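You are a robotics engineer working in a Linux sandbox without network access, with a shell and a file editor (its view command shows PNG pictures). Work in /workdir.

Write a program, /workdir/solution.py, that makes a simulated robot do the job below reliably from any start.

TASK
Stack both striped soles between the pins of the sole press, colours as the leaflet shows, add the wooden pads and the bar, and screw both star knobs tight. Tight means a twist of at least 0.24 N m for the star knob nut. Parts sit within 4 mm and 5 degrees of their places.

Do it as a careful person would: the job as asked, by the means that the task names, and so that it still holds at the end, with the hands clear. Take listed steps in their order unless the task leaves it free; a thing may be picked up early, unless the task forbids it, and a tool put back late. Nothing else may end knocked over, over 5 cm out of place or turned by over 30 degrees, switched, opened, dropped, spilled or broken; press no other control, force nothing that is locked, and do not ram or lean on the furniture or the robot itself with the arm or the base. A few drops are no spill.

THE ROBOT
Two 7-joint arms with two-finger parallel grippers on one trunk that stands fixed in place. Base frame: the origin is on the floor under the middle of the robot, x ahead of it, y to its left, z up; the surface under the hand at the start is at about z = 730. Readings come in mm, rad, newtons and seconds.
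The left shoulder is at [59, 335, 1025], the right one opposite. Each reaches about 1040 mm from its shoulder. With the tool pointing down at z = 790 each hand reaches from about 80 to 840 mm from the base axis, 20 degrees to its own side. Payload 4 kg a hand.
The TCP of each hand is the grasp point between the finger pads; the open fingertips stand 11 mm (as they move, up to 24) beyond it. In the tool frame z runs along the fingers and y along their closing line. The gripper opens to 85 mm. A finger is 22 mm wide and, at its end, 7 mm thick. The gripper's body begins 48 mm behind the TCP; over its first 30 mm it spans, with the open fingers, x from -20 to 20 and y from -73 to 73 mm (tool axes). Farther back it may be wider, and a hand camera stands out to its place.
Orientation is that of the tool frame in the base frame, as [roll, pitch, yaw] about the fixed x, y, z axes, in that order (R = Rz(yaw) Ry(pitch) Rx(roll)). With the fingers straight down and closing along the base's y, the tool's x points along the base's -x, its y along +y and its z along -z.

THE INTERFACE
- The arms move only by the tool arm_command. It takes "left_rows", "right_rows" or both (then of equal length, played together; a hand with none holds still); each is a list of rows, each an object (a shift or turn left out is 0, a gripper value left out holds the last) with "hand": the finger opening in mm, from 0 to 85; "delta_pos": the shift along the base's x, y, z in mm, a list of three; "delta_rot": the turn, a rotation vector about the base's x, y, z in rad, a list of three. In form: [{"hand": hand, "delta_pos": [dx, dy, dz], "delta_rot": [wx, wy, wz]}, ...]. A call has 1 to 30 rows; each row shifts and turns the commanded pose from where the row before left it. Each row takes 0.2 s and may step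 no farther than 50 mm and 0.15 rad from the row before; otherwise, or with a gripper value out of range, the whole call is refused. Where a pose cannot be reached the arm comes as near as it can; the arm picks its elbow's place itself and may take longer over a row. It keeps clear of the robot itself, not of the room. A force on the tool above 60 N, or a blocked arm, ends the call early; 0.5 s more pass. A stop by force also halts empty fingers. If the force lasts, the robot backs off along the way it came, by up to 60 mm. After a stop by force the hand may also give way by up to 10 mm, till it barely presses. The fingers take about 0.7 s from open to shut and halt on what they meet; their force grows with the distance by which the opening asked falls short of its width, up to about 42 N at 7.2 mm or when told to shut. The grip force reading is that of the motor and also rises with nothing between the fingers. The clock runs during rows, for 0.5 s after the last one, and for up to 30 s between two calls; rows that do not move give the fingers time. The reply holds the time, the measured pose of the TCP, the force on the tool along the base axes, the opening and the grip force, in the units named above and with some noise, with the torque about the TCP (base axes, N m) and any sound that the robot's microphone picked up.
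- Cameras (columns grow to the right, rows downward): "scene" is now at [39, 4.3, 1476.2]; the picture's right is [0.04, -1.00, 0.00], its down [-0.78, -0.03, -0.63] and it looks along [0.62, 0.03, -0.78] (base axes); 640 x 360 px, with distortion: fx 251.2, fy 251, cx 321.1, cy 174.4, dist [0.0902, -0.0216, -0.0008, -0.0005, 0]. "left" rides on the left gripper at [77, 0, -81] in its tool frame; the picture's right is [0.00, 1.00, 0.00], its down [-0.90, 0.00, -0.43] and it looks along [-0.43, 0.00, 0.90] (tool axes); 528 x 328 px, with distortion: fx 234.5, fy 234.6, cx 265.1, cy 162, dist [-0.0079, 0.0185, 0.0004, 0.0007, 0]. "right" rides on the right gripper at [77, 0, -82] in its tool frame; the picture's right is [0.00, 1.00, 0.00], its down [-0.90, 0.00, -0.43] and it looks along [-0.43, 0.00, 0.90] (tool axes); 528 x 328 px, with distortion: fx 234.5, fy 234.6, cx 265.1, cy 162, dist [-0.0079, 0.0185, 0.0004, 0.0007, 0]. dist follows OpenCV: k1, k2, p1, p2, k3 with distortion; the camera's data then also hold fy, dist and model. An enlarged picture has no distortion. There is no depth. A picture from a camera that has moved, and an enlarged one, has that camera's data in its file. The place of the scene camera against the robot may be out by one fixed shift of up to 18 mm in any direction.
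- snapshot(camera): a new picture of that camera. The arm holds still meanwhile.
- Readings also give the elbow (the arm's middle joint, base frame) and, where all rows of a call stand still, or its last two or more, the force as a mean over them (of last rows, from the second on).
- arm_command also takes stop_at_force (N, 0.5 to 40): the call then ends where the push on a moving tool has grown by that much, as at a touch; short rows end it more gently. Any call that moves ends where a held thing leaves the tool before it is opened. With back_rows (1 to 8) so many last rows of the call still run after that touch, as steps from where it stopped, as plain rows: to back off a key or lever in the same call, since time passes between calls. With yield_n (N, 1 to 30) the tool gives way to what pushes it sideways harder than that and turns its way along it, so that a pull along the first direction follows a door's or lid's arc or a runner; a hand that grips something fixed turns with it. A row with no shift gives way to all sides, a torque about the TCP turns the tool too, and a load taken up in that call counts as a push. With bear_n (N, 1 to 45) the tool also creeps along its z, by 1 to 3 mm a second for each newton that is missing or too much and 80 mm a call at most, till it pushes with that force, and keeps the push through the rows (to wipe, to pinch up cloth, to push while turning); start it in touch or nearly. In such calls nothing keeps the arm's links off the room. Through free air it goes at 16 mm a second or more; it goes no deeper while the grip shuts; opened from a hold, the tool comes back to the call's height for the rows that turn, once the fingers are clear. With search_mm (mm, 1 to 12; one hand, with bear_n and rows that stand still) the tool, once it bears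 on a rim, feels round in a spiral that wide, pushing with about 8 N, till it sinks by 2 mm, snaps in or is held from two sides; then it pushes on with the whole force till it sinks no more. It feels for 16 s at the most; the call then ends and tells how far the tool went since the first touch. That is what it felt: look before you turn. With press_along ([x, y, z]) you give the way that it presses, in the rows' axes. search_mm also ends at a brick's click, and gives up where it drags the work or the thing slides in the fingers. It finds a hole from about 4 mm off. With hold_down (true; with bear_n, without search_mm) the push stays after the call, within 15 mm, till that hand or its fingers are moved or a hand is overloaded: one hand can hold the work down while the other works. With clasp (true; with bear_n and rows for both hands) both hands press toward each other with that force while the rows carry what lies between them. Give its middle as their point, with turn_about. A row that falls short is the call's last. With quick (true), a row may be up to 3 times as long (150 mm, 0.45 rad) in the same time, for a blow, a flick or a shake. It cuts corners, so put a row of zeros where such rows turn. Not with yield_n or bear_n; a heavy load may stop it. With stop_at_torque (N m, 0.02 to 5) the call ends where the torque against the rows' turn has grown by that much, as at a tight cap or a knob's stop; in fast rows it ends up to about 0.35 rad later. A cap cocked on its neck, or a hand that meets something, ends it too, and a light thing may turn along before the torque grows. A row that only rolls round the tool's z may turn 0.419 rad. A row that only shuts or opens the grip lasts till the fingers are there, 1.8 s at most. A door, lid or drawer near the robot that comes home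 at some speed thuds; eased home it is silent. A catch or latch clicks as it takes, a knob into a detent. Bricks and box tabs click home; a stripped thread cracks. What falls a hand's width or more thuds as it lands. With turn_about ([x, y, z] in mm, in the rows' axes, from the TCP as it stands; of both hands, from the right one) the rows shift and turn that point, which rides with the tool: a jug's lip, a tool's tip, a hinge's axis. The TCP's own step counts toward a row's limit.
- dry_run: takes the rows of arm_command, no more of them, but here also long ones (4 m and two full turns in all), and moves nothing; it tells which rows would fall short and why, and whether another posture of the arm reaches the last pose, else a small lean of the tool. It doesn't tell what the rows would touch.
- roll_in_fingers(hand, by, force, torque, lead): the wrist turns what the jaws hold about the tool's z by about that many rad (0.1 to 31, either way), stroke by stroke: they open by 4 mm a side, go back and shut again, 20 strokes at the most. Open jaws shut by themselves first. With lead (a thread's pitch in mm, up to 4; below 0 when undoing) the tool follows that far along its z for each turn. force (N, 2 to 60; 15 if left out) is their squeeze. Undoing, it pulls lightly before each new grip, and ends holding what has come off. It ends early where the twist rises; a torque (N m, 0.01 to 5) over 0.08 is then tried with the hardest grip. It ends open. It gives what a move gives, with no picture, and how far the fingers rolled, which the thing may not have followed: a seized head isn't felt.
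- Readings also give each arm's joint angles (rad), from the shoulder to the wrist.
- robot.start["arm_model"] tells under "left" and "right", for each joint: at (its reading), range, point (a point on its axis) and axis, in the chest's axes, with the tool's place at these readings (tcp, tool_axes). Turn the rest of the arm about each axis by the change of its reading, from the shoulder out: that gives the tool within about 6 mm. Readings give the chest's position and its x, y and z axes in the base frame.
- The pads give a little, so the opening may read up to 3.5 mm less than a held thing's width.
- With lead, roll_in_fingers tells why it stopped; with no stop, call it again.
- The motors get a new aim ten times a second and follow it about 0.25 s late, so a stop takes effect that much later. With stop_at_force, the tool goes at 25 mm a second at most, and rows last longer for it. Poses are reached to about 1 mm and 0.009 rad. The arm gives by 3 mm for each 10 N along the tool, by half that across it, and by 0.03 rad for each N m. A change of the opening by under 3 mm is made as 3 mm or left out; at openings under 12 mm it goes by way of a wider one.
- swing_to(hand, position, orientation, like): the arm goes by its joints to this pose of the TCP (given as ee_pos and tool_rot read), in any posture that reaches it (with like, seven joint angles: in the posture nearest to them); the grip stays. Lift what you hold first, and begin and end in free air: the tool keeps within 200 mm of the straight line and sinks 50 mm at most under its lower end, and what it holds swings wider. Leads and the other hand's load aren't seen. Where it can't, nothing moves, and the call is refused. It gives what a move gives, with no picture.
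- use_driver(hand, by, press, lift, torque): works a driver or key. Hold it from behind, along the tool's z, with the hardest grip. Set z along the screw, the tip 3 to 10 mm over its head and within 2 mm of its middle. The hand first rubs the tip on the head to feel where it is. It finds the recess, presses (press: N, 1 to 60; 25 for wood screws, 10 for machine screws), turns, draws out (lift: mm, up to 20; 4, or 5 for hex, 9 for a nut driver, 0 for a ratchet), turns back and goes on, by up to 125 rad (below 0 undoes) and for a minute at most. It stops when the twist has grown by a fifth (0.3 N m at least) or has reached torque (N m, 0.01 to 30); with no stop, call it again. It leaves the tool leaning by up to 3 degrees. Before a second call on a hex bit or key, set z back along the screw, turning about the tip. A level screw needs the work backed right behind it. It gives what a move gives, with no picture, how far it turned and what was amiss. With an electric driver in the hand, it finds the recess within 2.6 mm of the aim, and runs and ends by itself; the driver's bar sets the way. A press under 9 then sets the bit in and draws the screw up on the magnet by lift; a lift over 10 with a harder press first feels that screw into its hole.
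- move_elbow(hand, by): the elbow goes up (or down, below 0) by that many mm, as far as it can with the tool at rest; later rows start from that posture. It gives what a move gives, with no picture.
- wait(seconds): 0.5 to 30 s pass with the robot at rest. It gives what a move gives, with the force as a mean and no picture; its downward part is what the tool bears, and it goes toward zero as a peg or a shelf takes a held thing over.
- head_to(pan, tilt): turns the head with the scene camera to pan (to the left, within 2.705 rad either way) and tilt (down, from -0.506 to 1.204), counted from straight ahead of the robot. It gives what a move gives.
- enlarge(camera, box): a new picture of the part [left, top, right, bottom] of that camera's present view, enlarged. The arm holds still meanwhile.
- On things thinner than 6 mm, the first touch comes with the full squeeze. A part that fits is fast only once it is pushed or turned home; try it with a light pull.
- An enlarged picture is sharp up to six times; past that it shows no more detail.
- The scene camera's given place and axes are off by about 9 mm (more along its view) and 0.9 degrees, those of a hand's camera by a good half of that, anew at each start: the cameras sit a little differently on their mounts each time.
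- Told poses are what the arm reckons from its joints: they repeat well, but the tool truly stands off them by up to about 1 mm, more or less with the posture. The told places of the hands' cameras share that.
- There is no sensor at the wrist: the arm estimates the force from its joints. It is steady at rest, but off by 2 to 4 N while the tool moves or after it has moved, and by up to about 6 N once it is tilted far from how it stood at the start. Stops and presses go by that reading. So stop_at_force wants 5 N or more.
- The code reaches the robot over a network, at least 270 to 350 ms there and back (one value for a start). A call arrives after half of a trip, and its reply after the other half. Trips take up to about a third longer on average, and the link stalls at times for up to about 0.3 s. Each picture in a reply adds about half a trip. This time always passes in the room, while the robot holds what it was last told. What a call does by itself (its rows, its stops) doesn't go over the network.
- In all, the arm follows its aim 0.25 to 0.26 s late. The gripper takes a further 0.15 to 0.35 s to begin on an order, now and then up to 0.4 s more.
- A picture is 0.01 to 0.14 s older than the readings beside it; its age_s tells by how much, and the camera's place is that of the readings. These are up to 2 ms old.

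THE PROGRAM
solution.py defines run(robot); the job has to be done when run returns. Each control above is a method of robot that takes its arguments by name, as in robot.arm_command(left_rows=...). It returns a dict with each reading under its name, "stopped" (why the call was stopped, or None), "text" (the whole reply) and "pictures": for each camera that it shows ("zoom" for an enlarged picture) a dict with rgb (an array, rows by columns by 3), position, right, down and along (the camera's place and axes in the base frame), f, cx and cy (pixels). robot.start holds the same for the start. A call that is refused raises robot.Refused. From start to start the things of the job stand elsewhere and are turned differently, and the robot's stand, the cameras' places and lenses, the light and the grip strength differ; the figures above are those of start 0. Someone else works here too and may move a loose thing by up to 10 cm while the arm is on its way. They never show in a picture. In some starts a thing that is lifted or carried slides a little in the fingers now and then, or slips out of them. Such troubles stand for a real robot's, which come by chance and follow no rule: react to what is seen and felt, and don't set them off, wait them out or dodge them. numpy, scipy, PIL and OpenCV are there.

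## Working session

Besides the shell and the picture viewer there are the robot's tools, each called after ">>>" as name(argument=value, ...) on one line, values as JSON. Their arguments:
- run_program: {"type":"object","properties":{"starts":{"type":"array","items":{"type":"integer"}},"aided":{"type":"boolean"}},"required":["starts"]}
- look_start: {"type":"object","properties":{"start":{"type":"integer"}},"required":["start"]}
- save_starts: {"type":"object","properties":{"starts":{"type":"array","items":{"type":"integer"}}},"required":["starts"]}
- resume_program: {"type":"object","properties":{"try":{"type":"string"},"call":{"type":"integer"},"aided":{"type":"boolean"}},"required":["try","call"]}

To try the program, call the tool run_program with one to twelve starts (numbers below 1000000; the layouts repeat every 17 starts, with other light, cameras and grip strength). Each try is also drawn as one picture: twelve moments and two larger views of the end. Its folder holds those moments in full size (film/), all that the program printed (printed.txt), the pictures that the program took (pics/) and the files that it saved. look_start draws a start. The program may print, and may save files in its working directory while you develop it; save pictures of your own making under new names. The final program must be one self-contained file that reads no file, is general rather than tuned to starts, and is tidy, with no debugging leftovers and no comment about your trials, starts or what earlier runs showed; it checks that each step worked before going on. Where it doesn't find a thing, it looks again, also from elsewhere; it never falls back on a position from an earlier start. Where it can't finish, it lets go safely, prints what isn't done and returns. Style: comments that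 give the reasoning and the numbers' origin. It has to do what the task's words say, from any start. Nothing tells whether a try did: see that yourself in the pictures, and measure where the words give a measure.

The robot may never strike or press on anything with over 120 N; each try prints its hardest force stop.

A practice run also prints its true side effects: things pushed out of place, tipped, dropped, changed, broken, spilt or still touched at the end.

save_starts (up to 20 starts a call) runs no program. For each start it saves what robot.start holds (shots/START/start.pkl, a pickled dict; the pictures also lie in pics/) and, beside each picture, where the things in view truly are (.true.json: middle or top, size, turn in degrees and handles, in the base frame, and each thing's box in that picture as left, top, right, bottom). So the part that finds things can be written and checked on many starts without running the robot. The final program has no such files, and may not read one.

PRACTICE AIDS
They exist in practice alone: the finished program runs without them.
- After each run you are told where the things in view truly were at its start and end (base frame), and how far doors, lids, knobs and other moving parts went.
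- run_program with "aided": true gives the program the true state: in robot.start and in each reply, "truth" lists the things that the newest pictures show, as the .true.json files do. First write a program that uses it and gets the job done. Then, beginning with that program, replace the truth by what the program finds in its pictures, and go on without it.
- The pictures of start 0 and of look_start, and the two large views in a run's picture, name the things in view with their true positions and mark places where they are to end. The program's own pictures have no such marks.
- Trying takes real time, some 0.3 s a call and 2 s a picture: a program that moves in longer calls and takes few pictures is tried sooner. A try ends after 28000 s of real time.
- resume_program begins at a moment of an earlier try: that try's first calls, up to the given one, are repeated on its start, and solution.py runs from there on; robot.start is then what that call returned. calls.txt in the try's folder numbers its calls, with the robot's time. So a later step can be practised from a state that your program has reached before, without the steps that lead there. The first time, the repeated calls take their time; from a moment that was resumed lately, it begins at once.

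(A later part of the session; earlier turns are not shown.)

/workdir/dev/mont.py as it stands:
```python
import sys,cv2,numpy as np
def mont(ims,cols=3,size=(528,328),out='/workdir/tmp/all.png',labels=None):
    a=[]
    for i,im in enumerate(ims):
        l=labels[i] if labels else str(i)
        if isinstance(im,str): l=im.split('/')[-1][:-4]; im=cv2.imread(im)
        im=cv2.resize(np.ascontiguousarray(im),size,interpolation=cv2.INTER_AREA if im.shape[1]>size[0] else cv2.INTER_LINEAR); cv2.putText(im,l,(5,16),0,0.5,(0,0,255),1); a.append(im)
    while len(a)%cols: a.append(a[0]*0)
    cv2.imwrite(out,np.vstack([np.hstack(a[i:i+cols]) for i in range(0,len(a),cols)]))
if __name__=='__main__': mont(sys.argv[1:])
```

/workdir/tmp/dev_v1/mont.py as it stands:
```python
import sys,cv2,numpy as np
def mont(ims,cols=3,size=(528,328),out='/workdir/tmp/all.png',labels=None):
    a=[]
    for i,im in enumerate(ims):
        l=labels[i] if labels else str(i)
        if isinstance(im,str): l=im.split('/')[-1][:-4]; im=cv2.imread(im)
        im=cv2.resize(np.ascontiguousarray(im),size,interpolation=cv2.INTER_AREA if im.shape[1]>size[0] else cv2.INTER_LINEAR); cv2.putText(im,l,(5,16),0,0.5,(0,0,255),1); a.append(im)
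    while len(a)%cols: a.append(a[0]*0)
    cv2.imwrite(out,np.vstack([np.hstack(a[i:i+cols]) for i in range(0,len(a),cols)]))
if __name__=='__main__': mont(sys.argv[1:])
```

>>> run_program(starts=[7,41,1], aided=true)

```text
start 7: the program ran to its end; ended at 906 s after 360 calls; force stops 0; side effects: none; picture: runs/034_start7/film.png
truly, at the start (base frame, mm): black sole layer middle [633.0, 175.0, 745.0], turned 88.0 degrees; orange sole layer middle [456.0, 269.0, 745.0], turned 88.0 degrees; white sole layer middle [629.0, 87.0, 745.0], turned 88.0 degrees; blue sole layer middle [450.0, 93.0, 745.0], turned 88.0 degrees; yellow sole layer middle [636.0, 263.0, 745.0], turned 88.0 degrees; pressure pad middle [453.0, 181.0, 749.0], turned 88.0 degrees; black sole layer middle [441.0, -429.0, 745.0], turned -90.0 degrees; orange sole layer middle [620.0, -518.0, 745.0], turned -90.0 degrees; white sole layer middle [441.0, -341.0, 745.0], turned -90.0 degrees; blue sole layer middle [621.0, -430.0, 745.0], turned -90.0 degrees; yellow sole layer middle [440.0, -517.0, 745.0], turned -90.0 degrees; pressure pad middle [621.0, -342.0, 749.0], turned -90.0 degrees; press bar middle [683.0, -113.0, 737.0], turned -92.0 degrees; star knob nut middle [368.0, -224.0, 740.0], turned -84.0 degrees; star knob nut middle [436.0, -134.0, 740.0], turned 39.0 degrees; slatted rest middle [531.0, -430.0, 736.0], turned -90.0 degrees
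truly, at the end (base frame, mm): black sole layer middle [550.0, -168.0, 745.0], turned -90.0 degrees; orange sole layer middle [549.0, -73.0, 751.0], turned 90.0 degrees; white sole layer middle [397.0, -44.0, 733.0], turned 180.0 degrees; blue sole layer middle [450.0, 93.0, 745.0], turned 88.0 degrees; yellow sole layer middle [636.0, 263.0, 745.0], turned 88.0 degrees; pressure pad middle [453.0, 181.0, 749.0], turned 88.0 degrees; orange sole layer middle [549.0, -168.0, 751.0], turned -90.0 degrees; white sole layer middle [549.0, -72.0, 757.0], turned 91.0 degrees; blue sole layer middle [621.0, -430.0, 745.0], turned -90.0 degrees; yellow sole layer middle [440.0, -517.0, 745.0], turned -90.0 degrees; pressure pad middle [621.0, -342.0, 749.0], turned -90.0 degrees; press bar middle [683.0, -113.0, 737.0], turned -92.0 degrees; star knob nut middle [368.0, -224.0, 740.0], turned -84.0 degrees; star knob nut middle [436.0, -134.0, 740.0], turned 39.0 degrees; slatted rest middle [531.0, -430.0, 736.0], turned -90.0 degrees; header card middle [545.0, -708.0, 805.0], turned 0.0 degrees
168.0, 745.0], -90.0, 0), ('orange', [549.0, -73.0, 751.0], 90.0, 180), ('white', [397.0, -44.0, 733.0], 180.0, 180), ('blue', [450.0, 93.0, 745.0], 88.0, 180), ('yellow', [636.0, 263.0, 745.0], 88.0, 180), ('pressure', [453.0, 181.0, 749.0], 88.0, 180), ('black', [549.0, -73.0, 745.0], 90.0, 180), ('orange', [549.0, -168.0, 751.0], -90.0, 0), ('white', [549.0, -72.0, 757.0], 91.0, 180), ('blue', [621.0, -430.0, 745.0], -90.0, 0), ('yellow', [440.0, -517.0, 745.0], -90.0, 0), ('pressure', [621.0, -342.0, 749.0], -90.0, 0), ('press', [683.0, -113.0, 737.0], -92.0, 0), ('star', [368.0, -224.0, 740.0], -84.0, 0), ('star', [436.0, -134.0, 740.0], 39.0, 0)]
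                                                                                                                                                                                                       
                                                                                                                                                                                                       
                                                                                                                                                                                                       
                                                                                                                                                                                                       
                                                                                                                                                                                                       
                                                                                                                                                                                                       
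                                                                                                                                                                                                       
                                                                                                                                                                                                       
                                                                                                                                                                                                       
END calls 360 t 905.7 cpu 44.353709141

start 41: the program ran to its end; ended at 1619 s after 639 calls; force stops 0; side effects: sole knob0 on the floor; picture: runs/034_start41/film.png
truly, at the start (base frame, mm): black sole layer middle [633.0, 175.0, 745.0], turned 88.0 degrees; orange sole layer middle [456.0, 269.0, 745.0], turned 88.0 degrees; white sole layer middle [629.0, 87.0, 745.0], turned 88.0 degrees; blue sole layer middle [450.0, 93.0, 745.0], turned 88.0 degrees; yellow sole layer middle [636.0, 263.0, 745.0], turned 88.0 degrees; pressure pad middle [453.0, 181.0, 749.0], turned 88.0 degrees; black sole layer middle [441.0, -429.0, 745.0], turned -90.0 degrees; orange sole layer middle [620.0, -518.0, 745.0], turned -90.0 degrees; white sole layer middle [441.0, -341.0, 745.0], turned -90.0 degrees; blue sole layer middle [621.0, -430.0, 745.0], turned -90.0 degrees; yellow sole layer middle [440.0, -517.0, 745.0], turned -90.0 degrees; pressure pad middle [621.0, -342.0, 749.0], turned -90.0 degrees; press bar middle [683.0, -113.0, 737.0], turned -92.0 degrees; star knob nut middle [368.0, -224.0, 740.0], turned -84.0 degrees; star knob nut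 middle [436.0, -134.0, 740.0], turned 39.0 degrees; slatted rest middle [531.0, -430.0, 736.0], turned -90.0 degrees
truly, at the end (base frame, mm): black sole layer middle [550.0, -168.0, 745.0], turned -91.0 degrees; orange sole layer middle [550.0, -72.0, 751.0], turned 91.0 degrees; white sole layer middle [549.0, -169.0, 757.0], turned -90.0 degrees; blue sole layer middle [550.0, -167.0, 763.0], turned -90.0 degrees; yellow sole layer middle [550.0, -167.0, 769.0], turned -90.0 degrees; pressure pad middle [549.0, -167.0, 779.0], turned -90.0 degrees; black sole layer middle [550.0, -72.0, 745.0], turned 91.0 degrees; orange sole layer middle [550.0, -168.0, 751.0], turned -91.0 degrees; white sole layer middle [549.0, -72.0, 757.0], turned 91.0 degrees; blue sole layer middle [550.0, -72.0, 763.0], turned 90.0 degrees; pressure pad middle [550.0, -72.0, 779.0], turned 90.0 degrees; press bar middle [683.0, -113.0, 737.0], turned -92.0 degrees; star knob nut middle [1007.0, -121.0, 18.0], turned -59.0 degrees; star knob nut middle [436.0, -134.0, 740.0], turned 39.0 degrees; slatted rest middle [531.0, -430.0, 736.0], turned -90.0 degrees; header card middle [545.0, -708.0, 805.0], turned 0.0 degrees
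.0, 745.0], -91.0, 0), ('orange', [550.0, -72.0, 751.0], 91.0, 180), ('white', [549.0, -169.0, 757.0], -90.0, 0), ('blue', [550.0, -167.0, 763.0], -90.0, 0), ('yellow', [550.0, -167.0, 769.0], -90.0, 0), ('pressure', [549.0, -167.0, 779.0], -90.0, 0), ('black', [550.0, -72.0, 745.0], 91.0, 180), ('orange', [550.0, -168.0, 751.0], -91.0, 0), ('white', [549.0, -72.0, 757.0], 91.0, 180), ('blue', [550.0, -72.0, 763.0], 90.0, 180), ('yellow', [550.0, -73.0, 769.0], 91.0, 180), ('pressure', [550.0, -72.0, 779.0], 90.0, 180), ('press', [683.0, -113.0, 737.0], -92.0, 0), ('star', [1007.0, -121.0, 18.0], -59.0, 90), ('star', [436.0, -134.0, 740.0], 39.0, 0)]
                                                                                                                                                                                                       
                                                                                                                                                                                                       
                                                                                                                                                                                                       
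                                                                                                                                                                                                       
                                                                                                                                                                                                       
                                                                                                                                                                                                       
                                                                                                                                                                                                       
                                                                                                                                                                                                       
                                                                                                                                                                                                       
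END calls 639 t 1617.9 cpu 209.399258792

start 1: the program ran to its end; ended at 848 s after 333 calls; force stops 0; side effects: none; picture: runs/034_start1/film.png
truly, at the start (base frame, mm): black sole layer middle [772.0, 235.0, 745.0], turned 82.0 degrees; orange sole layer middle [605.0, 346.0, 745.0], turned 82.0 degrees; white sole layer middle [760.0, 148.0, 745.0], turned 82.0 degrees; blue sole layer middle [582.0, 172.0, 745.0], turned 82.0 degrees; yellow sole layer middle [784.0, 322.0, 745.0], turned 82.0 degrees; pressure pad middle [594.0, 259.0, 749.0], turned 82.0 degrees; black sole layer middle [546.0, -394.0, 745.0], turned -81.0 degrees; orange sole layer middle [737.0, -455.0, 745.0], turned -81.0 degrees; white sole layer middle [533.0, -307.0, 745.0], turned -81.0 degrees; blue sole layer middle [724.0, -368.0, 745.0], turned -81.0 degrees; yellow sole layer middle [559.0, -481.0, 745.0], turned -81.0 degrees; pressure pad middle [711.0, -280.0, 749.0], turned -81.0 degrees; press bar middle [781.0, -55.0, 737.0], turned -98.0 degrees; star knob nut middle [537.0, -70.0, 740.0], turned 99.0 degrees; star knob nut middle [475.0, -178.0, 740.0], turned 154.0 degrees
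truly, at the end (base frame, mm): black sole layer middle [650.0, -117.0, 745.0], turned -91.0 degrees; orange sole layer middle [650.0, -118.0, 751.0], turned -91.0 degrees; white sole layer middle [760.0, 143.0, 745.0], turned 80.0 degrees; blue sole layer middle [582.0, 171.0, 745.0], turned 82.0 degrees; yellow sole layer middle [784.0, 322.0, 745.0], turned 82.0 degrees; pressure pad middle [594.0, 258.0, 749.0], turned 82.0 degrees; black sole layer middle [650.0, -23.0, 745.0], turned 89.0 degrees; orange sole layer middle [650.0, -23.0, 751.0], turned 90.0 degrees; white sole layer middle [651.0, -22.0, 757.0], turned 89.0 degrees; blue sole layer middle [724.0, -367.0, 745.0], turned -81.0 degrees; yellow sole layer middle [559.0, -481.0, 745.0], turned -81.0 degrees; pressure pad middle [711.0, -280.0, 749.0], turned -81.0 degrees; press bar middle [781.0, -55.0, 737.0], turned -98.0 degrees; star knob nut middle [537.0, -70.0, 740.0], turned 99.0 degrees; star knob nut middle [475.0, -178.0, 740.0], turned 154.0 degrees; header card middle [645.0, -658.0, 805.0], turned 0.0 degrees
, -117.0, 745.0], -91.0, 0), ('orange', [650.0, -118.0, 751.0], -91.0, 0), ('white', [760.0, 143.0, 745.0], 80.0, 180), ('blue', [582.0, 171.0, 745.0], 82.0, 180), ('yellow', [784.0, 322.0, 745.0], 82.0, 180), ('pressure', [594.0, 258.0, 749.0], 82.0, 180), ('black', [650.0, -23.0, 745.0], 89.0, 180), ('orange', [650.0, -23.0, 751.0], 90.0, 180), ('white', [651.0, -22.0, 757.0], 89.0, 180), ('blue', [724.0, -367.0, 745.0], -81.0, 0), ('yellow', [559.0, -481.0, 745.0], -81.0, 0), ('pressure', [711.0, -280.0, 749.0], -81.0, 0), ('press', [781.0, -55.0, 737.0], -98.0, 0), ('star', [537.0, -70.0, 740.0], 99.0, 0), ('star', [475.0, -178.0, 740.0], 154.0, 0)]
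                                                                                                                                                                                                       
                                                                                                                                                                                                       
                                                                                                                                                                                                       
                                                                                                                                                                                                       
                                                                                                                                                                                                       
                                                                                                                                                                                                       
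                                                                                                                                                                                                       
                                                                                                                                                                                                       
                                                                                                                                                                                                       
END calls 333 t 847.1 cpu 42.60997281
```

```bash
cd /workdir && grep -vE "^ *$|^    |free|^CAL|^FINAL|SURVEY" runs/034_start41/printed.txt | cut -c1-260 | sed -n 1,42p; echo; grep -E "^The|^Stopped|DROP|STOP|EXTRA|OVERLOOK|keeps" runs/034_start41/printed.txt | cut -c1-200 | head -24
```

```text
== left black layer at call 38 t 93
GRIP left black layer right hold [32.4  0.  14.5] [-0.0, 0.0, 14.9] roll [ 0.  0. -0.] cpu 0.0 [-1.045, 0.258, -0.689, 1.817, 0.18, 1.133, -0.108]
  [40 t114] look left black layer^ sup 0.80 n3 [ 441.1 -428.8  749.5] [0.0, -0.0, -0.27] err [0.1 0.2 1.5] true yaw -90.0 tilt 0  | seat [-106.1 -357.1   -0.2]
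  [42 t117] look left black layer^ sup 0.95 n3 [ 440.6 -429.1  749.4] [0.0, -0.0, -0.42] err [-0.4 -0.1  1.4] true yaw -90.0 tilt 0  | seat [-106.6 -357.4   -0.2]
   g right 44.6 46.5 8.4 [-1.6, 0.3, 5.1]
  [48 t131] hand left black layer^ sup 0.94 n2 [ 508.1 -124.2 1021.6] [76.4, -56.99, 56.23] err [-0.9  0.8  1.6] true yaw 0.0 tilt 90 | hold [33.3  0.4 16.5] [-0.0, 0.24, 15.46] gap 46.5 f 8.1 | seat [-40.8 -52.3 272.1]
GRIP left black layer left hold [-23.2   3.4  16.5] [-0.0, 0.0, 3.78] roll [0. 0. 0.] cpu 0.0 [-0.379, 0.188, 0.14, 1.838, -0.037, 1.119, 0.129]
   STOP call 51 arm_command stopped in row 1 (right hand): the held thing left the tool; the commanded pose is now the measured one
   G left 28.0 [('left', 31.5, 12.9, [-1.5, -3.8, 2.0], [-0.18, 1.06, -0.72, 1.78, -1.52, 0.92, 2.41], [418.9, 400.9, 1232.9]), ('right', 54.9, 0.0, [-1.7, 1.0, -0.8], [-0.93, 1.61, -1.67, 1.74, 0.13, 0.77, 1.4], [299.8, -676.0, 1012.8])]
   G right 85 [('left', 32.1, 12.3, [-1.6, -3.1, 2.6], [-0.18, 1.06, -0.72, 1.78, -1.52, 0.92, 2.41], [418.9, 400.9, 1232.9]), ('right', 85.2, 0.1, [-1.2, 1.3, -0.9], [-0.93, 1.61, -1.67, 1.74, 0.13, 0.77, 1.4], [300.0, -676.0, 1014.2])]
  [58 t155] hand left black layer sup 0.90 n2 [ 506.8 -119.6 1021.1] [-77.16, -57.48, -56.4] err [-1.2 -0.6 -0.9] true yaw 0.0 tilt 89 | hold [-20.7   3.3  17.2] [-0.02, 1.67, 4.13] gap 31.5 f 12.9 | seat [-42.6 -48.  273.2]
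  [60 t160] hand left black layer sup 0.91 n2 [550.7 -71.3 840.6] [0.18, 0.47, -0.45] err [-0.3  0.7 -2.4] true yaw 91.0 tilt 180 | hold [-21.2   3.3  17.7] [0.0, 0.97, 4.16] gap 32.1 f 12.7 | seat [ 1.1  0.2 92.6]
  [62 t164] hand left black layer sup 0.72 n32 [550.1 -71.3 795.5] [-0.33, -0.07, -0.02] err [-0.9  0.7 -1.5] true yaw 92.0 tilt 179 | hold [-21.2   3.2  17.6] [-0.01, 0.99, 4.18] gap 32.1 f 13.0 | seat [ 0.5  0.3 47.6]
  [64 t170] hand left black layer sup 0.78 n32 [551.4 -71.2 748.4] [0.14, 0.6, -0.48] err [ 0.4 -0.2 -1.6] true yaw 92.0 tilt 179 | hold [-22.4   3.2  17.5] [0.01, 0.38, 4.65] gap 32.1 f 12.3 | seat [1.8 0.3 0.4]
   g left 51.8 51.9 0.0 [-1.1, -0.6, 0.5]
  [68 t176] look left black layer sup 0.97 n3 [550.2 -71.6 747.9] [0.0, 0.0, 0.61] err [ 0.2  0.4 -0.1] true yaw 91.0 tilt 180  | seat [ 0.6 -0.1 -0. ]
== right black layer at call 68 t 176
GRIP right black layer left hold [32.4  0.  14.5] [-0.0, 0.0, -14.9] roll [0. 0. 0.] cpu 0.0 [0.963, 0.97, 0.609, 1.107, -0.536, 1.227, -0.457]
  [70 t180] look right black layer^ sup 0.94 n3 [632.6 175.3 747.9] [0.0, -0.0, -2.23] err [-0.4  0.3 -0.1] true yaw 88.0 tilt 180  | seat [ 82.5 342.2  -0.2]
  [72 t182] look right black layer^ sup 0.99 n3 [632.5 175.3 747.9] [0.0, -0.0, -2.19] err [-0.5  0.3 -0.1] true yaw 88.0 tilt 180  | seat [ 82.4 342.2  -0.2]
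   g left 44.6 48.0 7.3 [-1.1, -2.3, 2.0]
  [78 t196] hand right black layer^ sup 1.00 n2 [ 508.8 -112.7 1020.4] [-76.12, -57.98, -57.62] err [-0.2  0.3  0.4] true yaw 0.0 tilt 90 | hold [33.   0.  16.6] [-0.33, 0.34, -15.03] gap 46.8 f 7.3 | seat [-40.6  54.1 272.5]
GRIP right black layer right hold [-23.2  -3.4  16.5] [-0.0, 0.0, -3.78] roll [ 0.  0. -0.] cpu 0.0 [-0.541, 0.197, -0.058, 1.829, 0.01, 1.121, 0.077]
   G right 28.0 [('left', 44.7, 2.4, [1.8, -2.0, 2.7], [-0.04, 0.87, -0.45, 1.75, -1.62, 1.15, 2.62], [379.1, 348.1, 1298.7]), ('right', 30.9, 10.3, [-3.0, 0.7, 0.6], [-0.71, 1.08, -0.74, 1.79, -0.98, 1.15, 2.17], [334.8, -575.0, 1229.0])]
   G left 85 [('left', 84.9, 0.0, [-1.4, -4.8, 2.6], [-0.04, 0.87, -0.45, 1.75, -1.62, 1.15, 2.61], [379.0, 347.0, 1298.0]), ('right', 31.2, 11.0, [-2.2, 2.8, -0.4], [-0.71, 1.07, -0.74, 1.79, -0.98, 1.15, 2.16], [334.8, -575.0, 1229.0])]
  [88 t222] hand right black layer sup 0.92 n2 [ 508.8 -119.4 1022.7] [76.51, -59.29, 56.83] err [-1.2 -0.4  2.8] true yaw 0.0 tilt 90 | hold [-24.   -3.1  14.4] [0.27, 2.34, -4.26] gap 30.9 f 10.3 | seat [-40.1  47.8 273.2]
  [90 t227] hand right black layer sup 0.96 n2 [ 549.6 -168.9  840.5] [0.04, -0.11, -1.62] err [-0.4  1.2  1.5] true yaw -91.0 tilt 1 | hold [-24.2  -3.2  14.6] [0.23, 1.96, -2.98] gap 31.2 f 12.0 | seat [ 1.  -1.4 91. ]
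  [93 t232] hand right black layer sup 0.90 n2 [ 547.5 -167.   796.9] [0.08, 0.19, 0.72] err [-1.5  1.   1.9] true yaw -90.0 tilt 1 | hold [-23.7  -3.2  14.8] [0.25, 2.05, -3.93] gap 31.2 f 12.5 | seat [-1.1  0.5 47.4]
  [95 t234] hand right black layer sup 0.84 n2 [ 548.9 -167.1  795.6] [0.1, 0.5, 0.14] err [-1.1  0.9  1.6] true yaw -91.0 tilt 1 | hold [-24.   -3.2  15. ] [0.25, 1.74, -4.35] gap 31.5 f 12.7 | seat [ 0.3  0.3 46.1]
  [97 t239] hand right black layer sup 0.70 n32 [ 547.6 -167.9  755. ] [-0.56, -1.72, -0.83] err [-2.3  1.1  3. ] true yaw -91.0 tilt 0 | hold [-22.4  -3.1  14.2] [0.34, 3.53, -3.87] gap 31.2 f 12.0 | seat [-1.  -0.4  5.5]
   g right 51.8 51.6 0.1 [0.3, -0.9, 1.9]
  [101 t245] look right black layer sup 0.89 n3 [ 548.3 -168.1  749.5] [0.0, -0.0, -1.11] err [-1.7 -0.1  1.5] true yaw -91.0 tilt 0  | seat [-0.3 -0.6 -0. ]
GRIP left orange layer left hold [-23.2   3.4  16.5] [-0.0, 0.0, 3.78] roll [0. 0. 0.] cpu 0.0 [-0.457, 0.192, 0.045, 1.834, -0.01, 1.117, 0.106]
  [105 t254] look left orange layer sup 1.00 n3 [455.6 270.1 748. ] [-0.0, -0.0, -2.22] err [-0.4  1.1 -0. ] true yaw 88.0 tilt 180  | seat [-94.7 341.5  -6.1]
  [107 t256] look left orange layer sup 1.00 n3 [456.  269.6 748. ] [0.0, -0.0, -2.18] err [-0.   0.6 -0. ] true yaw 88.0 tilt 180  | seat [-94.3 340.9  -6.1]
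   g left 28.0 32.1 12.5 [-1.1, -1.1, 2.7]
  [112 t265] hand left orange layer sup 0.97 n2 [455.8 269.7 841.6] [0.05, -0.2, -1.4] err [-0.2  0.7 -0.4] true yaw 89.0 tilt 180 | hold [-22.8   3.5  17.4] [0.08, 0.32, 2.99] gap 31.2 f 12.5 | seat [-94.4 341.   87.6]
   g left 51.8 51.6 0.1 [-0.1, -1.1, 1.7]
== left orange layer at call 119 t 286
GRIP left orange layer left hold [-23.2   3.4  16.5] [-0.0, 0.0, 3.78] roll [0. 0. 0.] cpu 0.0 [0.415, 0.695, -0.597, 1.639, 0.464, 0.956, 0.34]
  [121 t287] look left orange layer sup 1.00 n3 [397.1 -33.2 736. ] [-0.0, -0.0, -90.09] err [ 0.1  0.8 -0. ] true yaw 0.0 tilt 180  | seat [-152.6   38.   -17.9]
  [123 t290] look left orange layer sup 1.00 n3 [396.9 -33.4 735.9] [0.0, 0.0, -90.1] err [-0.1  0.6 -0.1] true yaw 0.0 tilt 180  | seat [-152.8   37.8  -17.9]

   STOP call 51 arm_command stopped in row 1 (right hand): the held thing left the tool; the commanded pose is now the measured one
OVERLOOK right orange layer [ 439.5 -118.9  741.9] nothing
OVERLOOK right orange layer [ 639.5 -119.3  742. ] nothing
OVERLOOK right orange layer [439.9  81.1 741.9] nothing
OVERLOOK right orange layer [639.9  80.7 742.1] nothing
OVERLOOK right orange layer [ 439.2 -318.9  741.8] nothing
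OVERLOOK [156] right orange layer [0.0, 0.0] [ 639.2 -319.3  741.9] sup 0.00 n3 [ 675.2 -441.6  830. ] [-16.11, -24.77, 19.55] err [56.5 75.8 82.4] true yaw -90.0 tilt 0 cpu 15.6
OVERLOOK right orange layer [440.3 281.1 742. ] nothing
OVERLOOK right orange layer [640.3 280.7 742.1] nothing
OVERLOOK right orange layer [ 438.8 -518.9  741.8] nothing
OVERLOOK [166] right orange layer [1.0, 0.43] [ 638.8 -519.3  741.9] sup 1.00 n8 [ 618.6 -516.9  748.6] [-1.7, -0.49, -0.4] err [-1.4  1.   0.6] true yaw -90.0 tilt 0 cpu 1.3
The left white layer: it cannot be made out in the fingers.
The right white layer: it cannot be made out in the fingers.
The right white layer: it cannot be made out in the fingers.
The right white layer: it cannot be made out in the fingers.
The right white layer: it cannot be made out in the fingers.
The right white layer: it cannot be made out in the fingers.
The right white layer: it cannot be made out in the fingers.
   STOP call 460 arm_command stopped in row 1 (right hand): the held thing left the tool; the commanded pose is now the measured one
   EXTRA call 597 {'heard': 'thud, thud'}
DROP left knob [([1007.0, -121.0, 18.0], -59.0, 90), ([436.0, -134.0, 740.0], 39.0, 0)]
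OVERLOOK [603] left knob [0.71] [ 372.9 -217.8  857. ] sup 0.71 n60 [328.7 -90.3 810. ] [3.86, 28.84, -6.79] err [-112.3   44.6   60.9] true yaw 39.0 tilt 0 cpu 1.2
OVERLOOK [609] left knob [0.53] [328.7 -90.3 810. ] sup 0.53 n60 [ 325.9 -134.2  750. ] [14.81, -31.09, 26.34] err [-105.5    3.5    1.3] true yaw 39.0 tilt 0 cpu 1.3
OVERLOOK [615] left knob [0.59] [ 439.5 -118.9  741.9] sup 0.59 n60 [477.6 -14.6 793. ] [-12.9, 0.43, -35.51] err [ 40.8 117.2  42.7] true yaw 39.0 tilt 0 cpu 1.1
```

```bash
cd /workdir && for s in 7 1; do echo "### $s"; grep -E "^==|^The|^Stopped|DROP|STOP|EXTRA|OVERLOOK|keeps|FAILED" runs/034_start$s/printed.txt | cut -c1-220 | head -32; done
```

```text
### 7
== left black layer at call 37 t 90
   STOP call 50 arm_command stopped in row 1 (right hand): the held thing left the tool; the commanded pose is now the measured one
== right black layer at call 69 t 173
== left orange layer at call 122 t 287
== right orange layer at call 144 t 323
== left white layer at call 182 t 405
The left white layer: it cannot be made out in the fingers.
== right white layer at call 213 t 485
The right white layer: it cannot be made out in the fingers.
The right white layer: it cannot be made out in the fingers.
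The right white layer: it cannot be made out in the fingers.
The right white layer: it cannot be made out in the fingers.
The right white layer: it cannot be made out in the fingers.
The right white layer: it cannot be made out in the fingers.
The right white layer: it cannot be made out in the fingers.
The right white layer: it cannot be made out in the fingers.
Stopped: the right white layer failed 8 times.
### 1
== left black layer at call 35 t 88
== right black layer at call 67 t 171
== left orange layer at call 100 t 240
== right orange layer at call 129 t 304
== left white layer at call 158 t 367
   STOP call 171 arm_command stopped in row 1 (right hand): the held thing left the tool; the commanded pose is now the measured one
The left white layer: it cannot be made out in the fingers.
== right white layer at call 187 t 439
The right white layer: it cannot be made out in the fingers.
The right white layer: it cannot be made out in the fingers.
The right white layer: it cannot be made out in the fingers.
The right white layer: it cannot be made out in the fingers.
The right white layer: it cannot be made out in the fingers.
The right white layer: it cannot be made out in the fingers.
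The right white layer: it cannot be made out in the fingers.
The right white layer: it cannot be made out in the fingers.
Stopped: the right white layer failed 8 times.
```

```bash
cd /workdir && d=runs/034_start41; grep -E "^   g |^   G |^==|hand.*(pad|white|blue)|GRIP.*pad" $d/printed.txt | sed -n 14,200p | grep -vE "51.8|68.4" | cut -c1-200 | awk 'NR<=12 || NR>44' | head -60; ls $d/pics/*scene.png | head -3; w=$(grep -E "hand left white.*sup 0.00" $d/printed.txt | head -1 | sed -E 's/ *\[([0-9]+).*/\1/'); python dev/mont.py $(ls $d/pics/*scene.png | sed -n '3p;4p') $d/o048_hand.jpg $d/o$(printf %03d $w)_hand.jpg $d/o603_over.jpg $(ls $d/pics/*scene.png | tail -3 | head -1)
```

```text
   g left 28.0 31.2 13.3 [-2.2, -3.0, 3.5]
== right orange layer at call 137 t 318
   g right 28.0 30.9 14.2 [-0.3, 0.3, 3.8]
   g left 28.0 30.9 14.3 [0.4, -2.7, 3.0]
  [195 t570] hand left white layer sup 0.95 n2 [629.2  87.2 839.3] [0.04, 0.38, -2.48] err [ 0.2  0.2 -0.7] true yaw 89.0 tilt 180 | hold [-23.6   3.4  18. ] [0.03, -0.61, 3.96] gap 31.2 f 13.0 | seat
== left white layer at call 202 t 590
   g right 44.6 46.8 8.1 [1.6, -1.3, 3.1]
  [214 t619] hand left white layer^ sup 0.97 n2 [ 508.7 -123.5 1020.9] [76.27, -56.56, 56.94] err [-1.3  0.5  1.9] true yaw 0.0 tilt 90 | hold [33.4  0.4 16.3] [-0.35, -0.3, 15.35] gap 46.5 f 7.8 | se
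   G left 28.0 [('left', 31.2, 10.5, [-1.4, -4.5, 1.7], [-0.28, 1.18, -0.92, 1.78, -1.42, 0.74, 2.42], [431.2, 444.9, 1188.0]), ('right', 44.7, 3.0, [0.0, 2.5, 3.6], [-0.63, 0.91, -0.59, 1.75, -1.12, 
   G right 85 [('left', 31.5, 12.4, [-1.6, -5.1, 2.7], [-0.28, 1.18, -0.92, 1.78, -1.43, 0.74, 2.42], [431.2, 444.9, 1188.0]), ('right', 84.9, 0.0, [-1.2, 2.8, 1.4], [-0.63, 0.91, -0.59, 1.75, -1.12, 
  [223 t643] hand left white layer sup 0.00 n32 [ 509.3 -117.2 1020.8] [-77.24, -58.8, -56.01] err [-0.7  0.8 -0.1] true yaw 0.0 tilt 89 | hold [-21.4   3.3  15.7] [-0.11, 1.61, 4.28] gap 31.2 f 10.5 
== right white layer at call 233 t 673
   g left 44.6 46.5 8.1 [-0.9, -0.2, 2.4]
  [426 t1164] hand right blue layer^ sup 1.00 n2 [ 508.1 -112.7 1021.3] [-76.49, -57.72, -57.49] err [0.1 0.3 0.3] true yaw 0.0 tilt 90 | hold [32.5  0.1 16.5] [-0.04, 0.35, -14.95] gap 46.5 f 8.5 | s
   G right 28.0 [('left', 44.7, 3.3, [0.7, -2.1, 1.3], [-0.43, 1.42, -1.44, 1.74, -0.61, 0.32, 2.06], [433.0, 512.8, 1092.1]), ('right', 30.9, 10.7, [-3.6, 0.4, 0.7], [-0.77, 1.13, -0.86, 1.8, -0.91, 
   G left 85 [('left', 85.2, 0.1, [-0.6, -3.3, 0.9], [-0.43, 1.42, -1.44, 1.74, -0.61, 0.33, 2.06], [433.0, 512.9, 1093.9]), ('right', 31.2, 11.9, [-1.1, 0.3, 0.9], [-0.77, 1.13, -0.86, 1.8, -0.91, 1.
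  [435 t1187] hand right blue layer sup 0.99 n2 [ 508.1 -120.3 1023.8] [77.04, -59.19, 55.66] err [-1.9 -1.3  2.9] true yaw 0.0 tilt 91 | hold [-23.7  -3.1  13.2] [0.21, 2.39, -3.73] gap 30.9 f 10.7 |
  [437 t1192] hand right blue layer sup 0.97 n2 [ 549.  -169.   841.4] [-0.07, 0.6, -0.17] err [-0.1  1.   2.4] true yaw -90.0 tilt 1 | hold [-23.9  -3.1  13.3] [0.2, 1.92, -3.82] gap 31.2 f 12.7 | se
  [439 t1196] hand right blue layer sup 0.96 n2 [ 548.4 -167.3  795.9] [-0.03, 0.36, 0.33] err [-0.6  0.7  1.9] true yaw -91.0 tilt 1 | hold [-24.1  -3.1  13.7] [0.21, 1.73, -4.33] gap 31.5 f 12.9 | s
  [441 t1198] hand right blue layer sup 0.97 n2 [ 548.5 -167.3  796.5] [-0.02, -0.13, -0.17] err [-0.5  0.7  1.5] true yaw -91.0 tilt 1 | hold [-24.1  -3.1  13.8] [0.21, 1.69, -4.3] gap 31.5 f 12.4 | 
  [443 t1201] hand right blue layer sup 0.99 n2 [ 548.6 -167.1  772.3] [-0.02, 0.05, -0.26] err [-0.4  0.9  1.3] true yaw -91.0 tilt 1 | hold [-23.9  -3.2  14. ] [0.2, 1.55, -4.23] gap 31.5 f 12.5 | s
== left yellow layer at call 447 t 1207
   g right 44.6 47.7 8.9 [0.9, -0.9, 4.9]
   G left 28.0 [('left', 32.1, 10.1, [0.8, -2.1, 1.5], [-0.42, 1.55, -1.43, 1.78, -0.54, 0.26, 1.78], [440.0, 511.0, 1037.9]), ('right', 44.7, 2.6, [-1.9, -1.8, 2.6], [-0.77, 1.02, -0.86, 1.75, -0.96,
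   G right 85 [('left', 31.5, 13.9, [-0.6, -3.2, 1.3], [-0.42, 1.55, -1.43, 1.77, -0.54, 0.26, 1.78], [440.1, 510.9, 1038.9]), ('right', 84.9, 0.2, [-0.7, -0.1, 1.7], [-0.77, 1.02, -0.86, 1.75, -0.96,
== right yellow layer at call 480 t 1271
   g left 44.6 47.7 8.3 [-1.3, -0.6, 2.2]
   G right 28.0 [('left', 44.7, 3.3, [-0.6, -2.9, 1.5], [-0.41, 1.31, -1.3, 1.75, -1.0, 0.43, 2.38], [427.1, 501.0, 1137.9]), ('right', 30.0, 10.4, [-2.9, 0.2, 1.0], [-0.75, 1.11, -0.8, 1.81, -0.95, 1
   G left 85 [('left', 84.9, 0.1, [-0.9, -1.8, 2.1], [-0.41, 1.31, -1.3, 1.75, -1.0, 0.42, 2.38], [426.0, 501.9, 1141.0]), ('right', 31.2, 12.7, [-2.1, 0.2, 0.8], [-0.75, 1.11, -0.8, 1.81, -0.95, 1.1,
GRIP left pad left hold [-25.2   3.2  12.2] [-0.0, 0.0, 3.78] roll [0. 0. 0.] cpu 0.0 [-0.719, 0.202, -0.274, 1.833, 0.058, 1.108, 0.023]
   g left 0.0 39.6 32.5 [-1.3, -0.7, 0.5]
  [520 t1353] hand left pad sup 0.97 n2 [452.7 181.9 849.4] [0.0, 0.65, -2.21] err [ 0.6  0.9 -0.6] true yaw 88.0 tilt 180 | hold [-24.8   3.3  13. ] [0.22, -0.38, 3.86] gap 39.6 f 32.8 | seat [-97.4 
== left pad at call 527 t 1374
GRIP left pad right hold [32.4  0.   9.3] [-0.0, 0.0, 14.9] roll [ 0.  0. -0.] cpu 0.0 [-0.134, 0.194, 0.433, 1.85, -0.091, 1.117, 0.202]
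   g right 0.0 56.4 32.4 [0.8, -1.9, 2.3]
  [538 t1398] hand left pad^ sup 0.92 n2 [ 508.9 -131.9 1023.8] [77.57, -57.78, 56.38] err [-1.1  1.1  3. ] true yaw 0.0 tilt 90 | hold [32.9  0.3 10.4] [-0.35, 1.08, 14.81] gap 56.4 f 32.5 | seat [-3
GRIP left pad left hold [-25.2   3.2  12.2] [-0.0, 0.0, 3.78] roll [0. 0. 0.] cpu 0.0 [-0.84, 0.218, -0.414, 1.827, 0.093, 1.115, -0.01]
   G left 0.0 [('left', 39.6, 32.5, [0.4, -3.4, 1.5], [-0.42, 1.53, -1.42, 1.79, -0.58, 0.23, 1.8], [439.8, 508.9, 1048.1]), ('right', 56.4, 33.1, [-4.0, -1.4, 1.2], [-0.74, 0.99, -0.79, 1.74, -1.0, 1
   G right 85 [('left', 39.6, 32.7, [-1.4, -2.7, 1.4], [-0.41, 1.53, -1.42, 1.78, -0.58, 0.24, 1.8], [441.1, 508.0, 1049.0]), ('right', 85.2, 0.0, [-1.8, 0.0, -0.1], [-0.74, 0.99, -0.79, 1.74, -1.0, 1
  [547 t1421] hand left pad sup 0.96 n2 [ 507.  -119.7 1022.7] [-76.18, -56.53, -56.84] err [-0.   0.3 -0.3] true yaw 0.0 tilt 90 | hold [-23.9   3.3  13.4] [0.34, 1.14, 3.85] gap 39.6 f 32.5 | seat [
  [549 t1426] hand left pad sup 0.99 n2 [549.7 -71.  849.1] [0.24, -0.19, -0.38] err [ 0.7 -0.  -0.9] true yaw 90.0 tilt 180 | hold [-23.8   3.2  13.2] [0.35, 1.08, 4.04] gap 39.6 f 32.6 | seat [ 0.1 
  [551 t1430] hand left pad sup 0.91 n2 [549.6 -71.2 802.5] [-0.1, -0.06, -0.02] err [ 0.6  0.8 -0.5] true yaw 90.0 tilt 179 | hold [-23.9   3.3  13.2] [0.34, 1.04, 3.99] gap 39.6 f 32.2 | seat [-0.  
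  [553 t1433] hand left pad sup 0.89 n2 [549.9 -71.6 786.5] [-0.11, -0.2, 0.05] err [-0.1  0.4 -0.5] true yaw 90.0 tilt 179 | hold [-23.8   3.3  13.3] [0.35, 1.17, 3.91] gap 39.6 f 32.9 | seat [ 0.3 -
== right pad at call 557 t 1438
GRIP right pad left hold [35.1 -0.7 10.6] [1.04, 7.98, -14.87] roll [0. 0. 0.] cpu 0.0 [0.789, 0.915, 0.194, 1.1, -0.176, 1.157, -0.665]
   g left 0.0 56.4 32.9 [-2.8, 0.7, -0.2]
  [567 t1460] hand right pad^ sup 0.98 n2 [ 509.1 -105.1 1022.4] [-75.72, -57.58, -58.29] err [ 0.   0.9 -0.7] true yaw 0.0 tilt 90 | hold [35.4 -0.8 11.3] [1.49, 7.64, -14.84] gap 56.4 f 32.6 | seat 
GRIP right pad right hold [-25.2  -3.2  12.2] [-0.0, 0.0, -3.78] roll [ 0.  0. -0.] cpu 0.0 [-0.517, 0.19, -0.024, 1.834, -0.002, 1.119, 0.089]
   G right 0.0 [('left', 56.4, 32.7, [-2.5, -2.9, -0.2], [-0.43, 1.26, -1.4, 1.73, -0.48, 0.33, 1.82], [418.0, 505.0, 1161.1]), ('right', 39.6, 32.6, [-1.6, 0.0, 1.2], [-0.7, 1.09, -0.75, 1.8, -1.0, 1
   G left 85 [('left', 85.2, 0.0, [-2.2, -3.1, 1.2], [-0.43, 1.26, -1.39, 1.73, -0.49, 0.33, 1.81], [418.1, 504.0, 1160.8]), ('right', 39.6, 32.8, [-1.4, -0.8, 0.4], [-0.7, 1.09, -0.75, 1.8, -1.0, 1.1
  [576 t1482] hand right pad sup 0.89 n2 [ 508.8 -119.  1025. ] [75.93, -58.01, 57.6] err [-0.2  1.   3. ] true yaw 0.0 tilt 90 | hold [-25.9  -3.1   8.9] [0.18, -0.09, -3.73] gap 39.6 f 32.6 | seat [
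  [578 t1487] hand right pad sup 0.96 n2 [ 547.8 -169.   848.7] [0.27, 0.33, -0.43] err [-1.2  0.   0.7] true yaw -90.0 tilt 0 | hold [-25.9  -3.    8.7] [0.17, -0.22, -3.7] gap 39.6 f 32.4 | seat [-0
  [580 t1490] hand right pad sup 1.00 n2 [ 549.1 -167.3  804.2] [-0.27, -0.39, -0.56] err [-0.8  0.6  1.2] true yaw -90.0 tilt 0 | hold [-25.7  -3.1   8.8] [0.18, 0.16, -3.52] gap 39.6 f 32.9 | seat [
  [582 t1494] hand right pad sup 0.94 n2 [ 548.6 -167.5  788. ] [-0.01, -0.0, -0.18] err [-0.4 -0.5  1. ] true yaw -90.0 tilt 0 | hold [-25.7  -3.2   8.9] [0.17, 0.15, -3.47] gap 39.6 f 32.4 | seat [-
   g left 0.0 35.1 32.7 [-0.7, -1.4, 1.3]
   g left 46.3 45.9 0.1 [-1.2, -1.9, -1.8]
runs/034_start41/pics/000_scene.png
runs/034_start41/pics/007_scene.png
runs/034_start41/pics/068_scene.png
```

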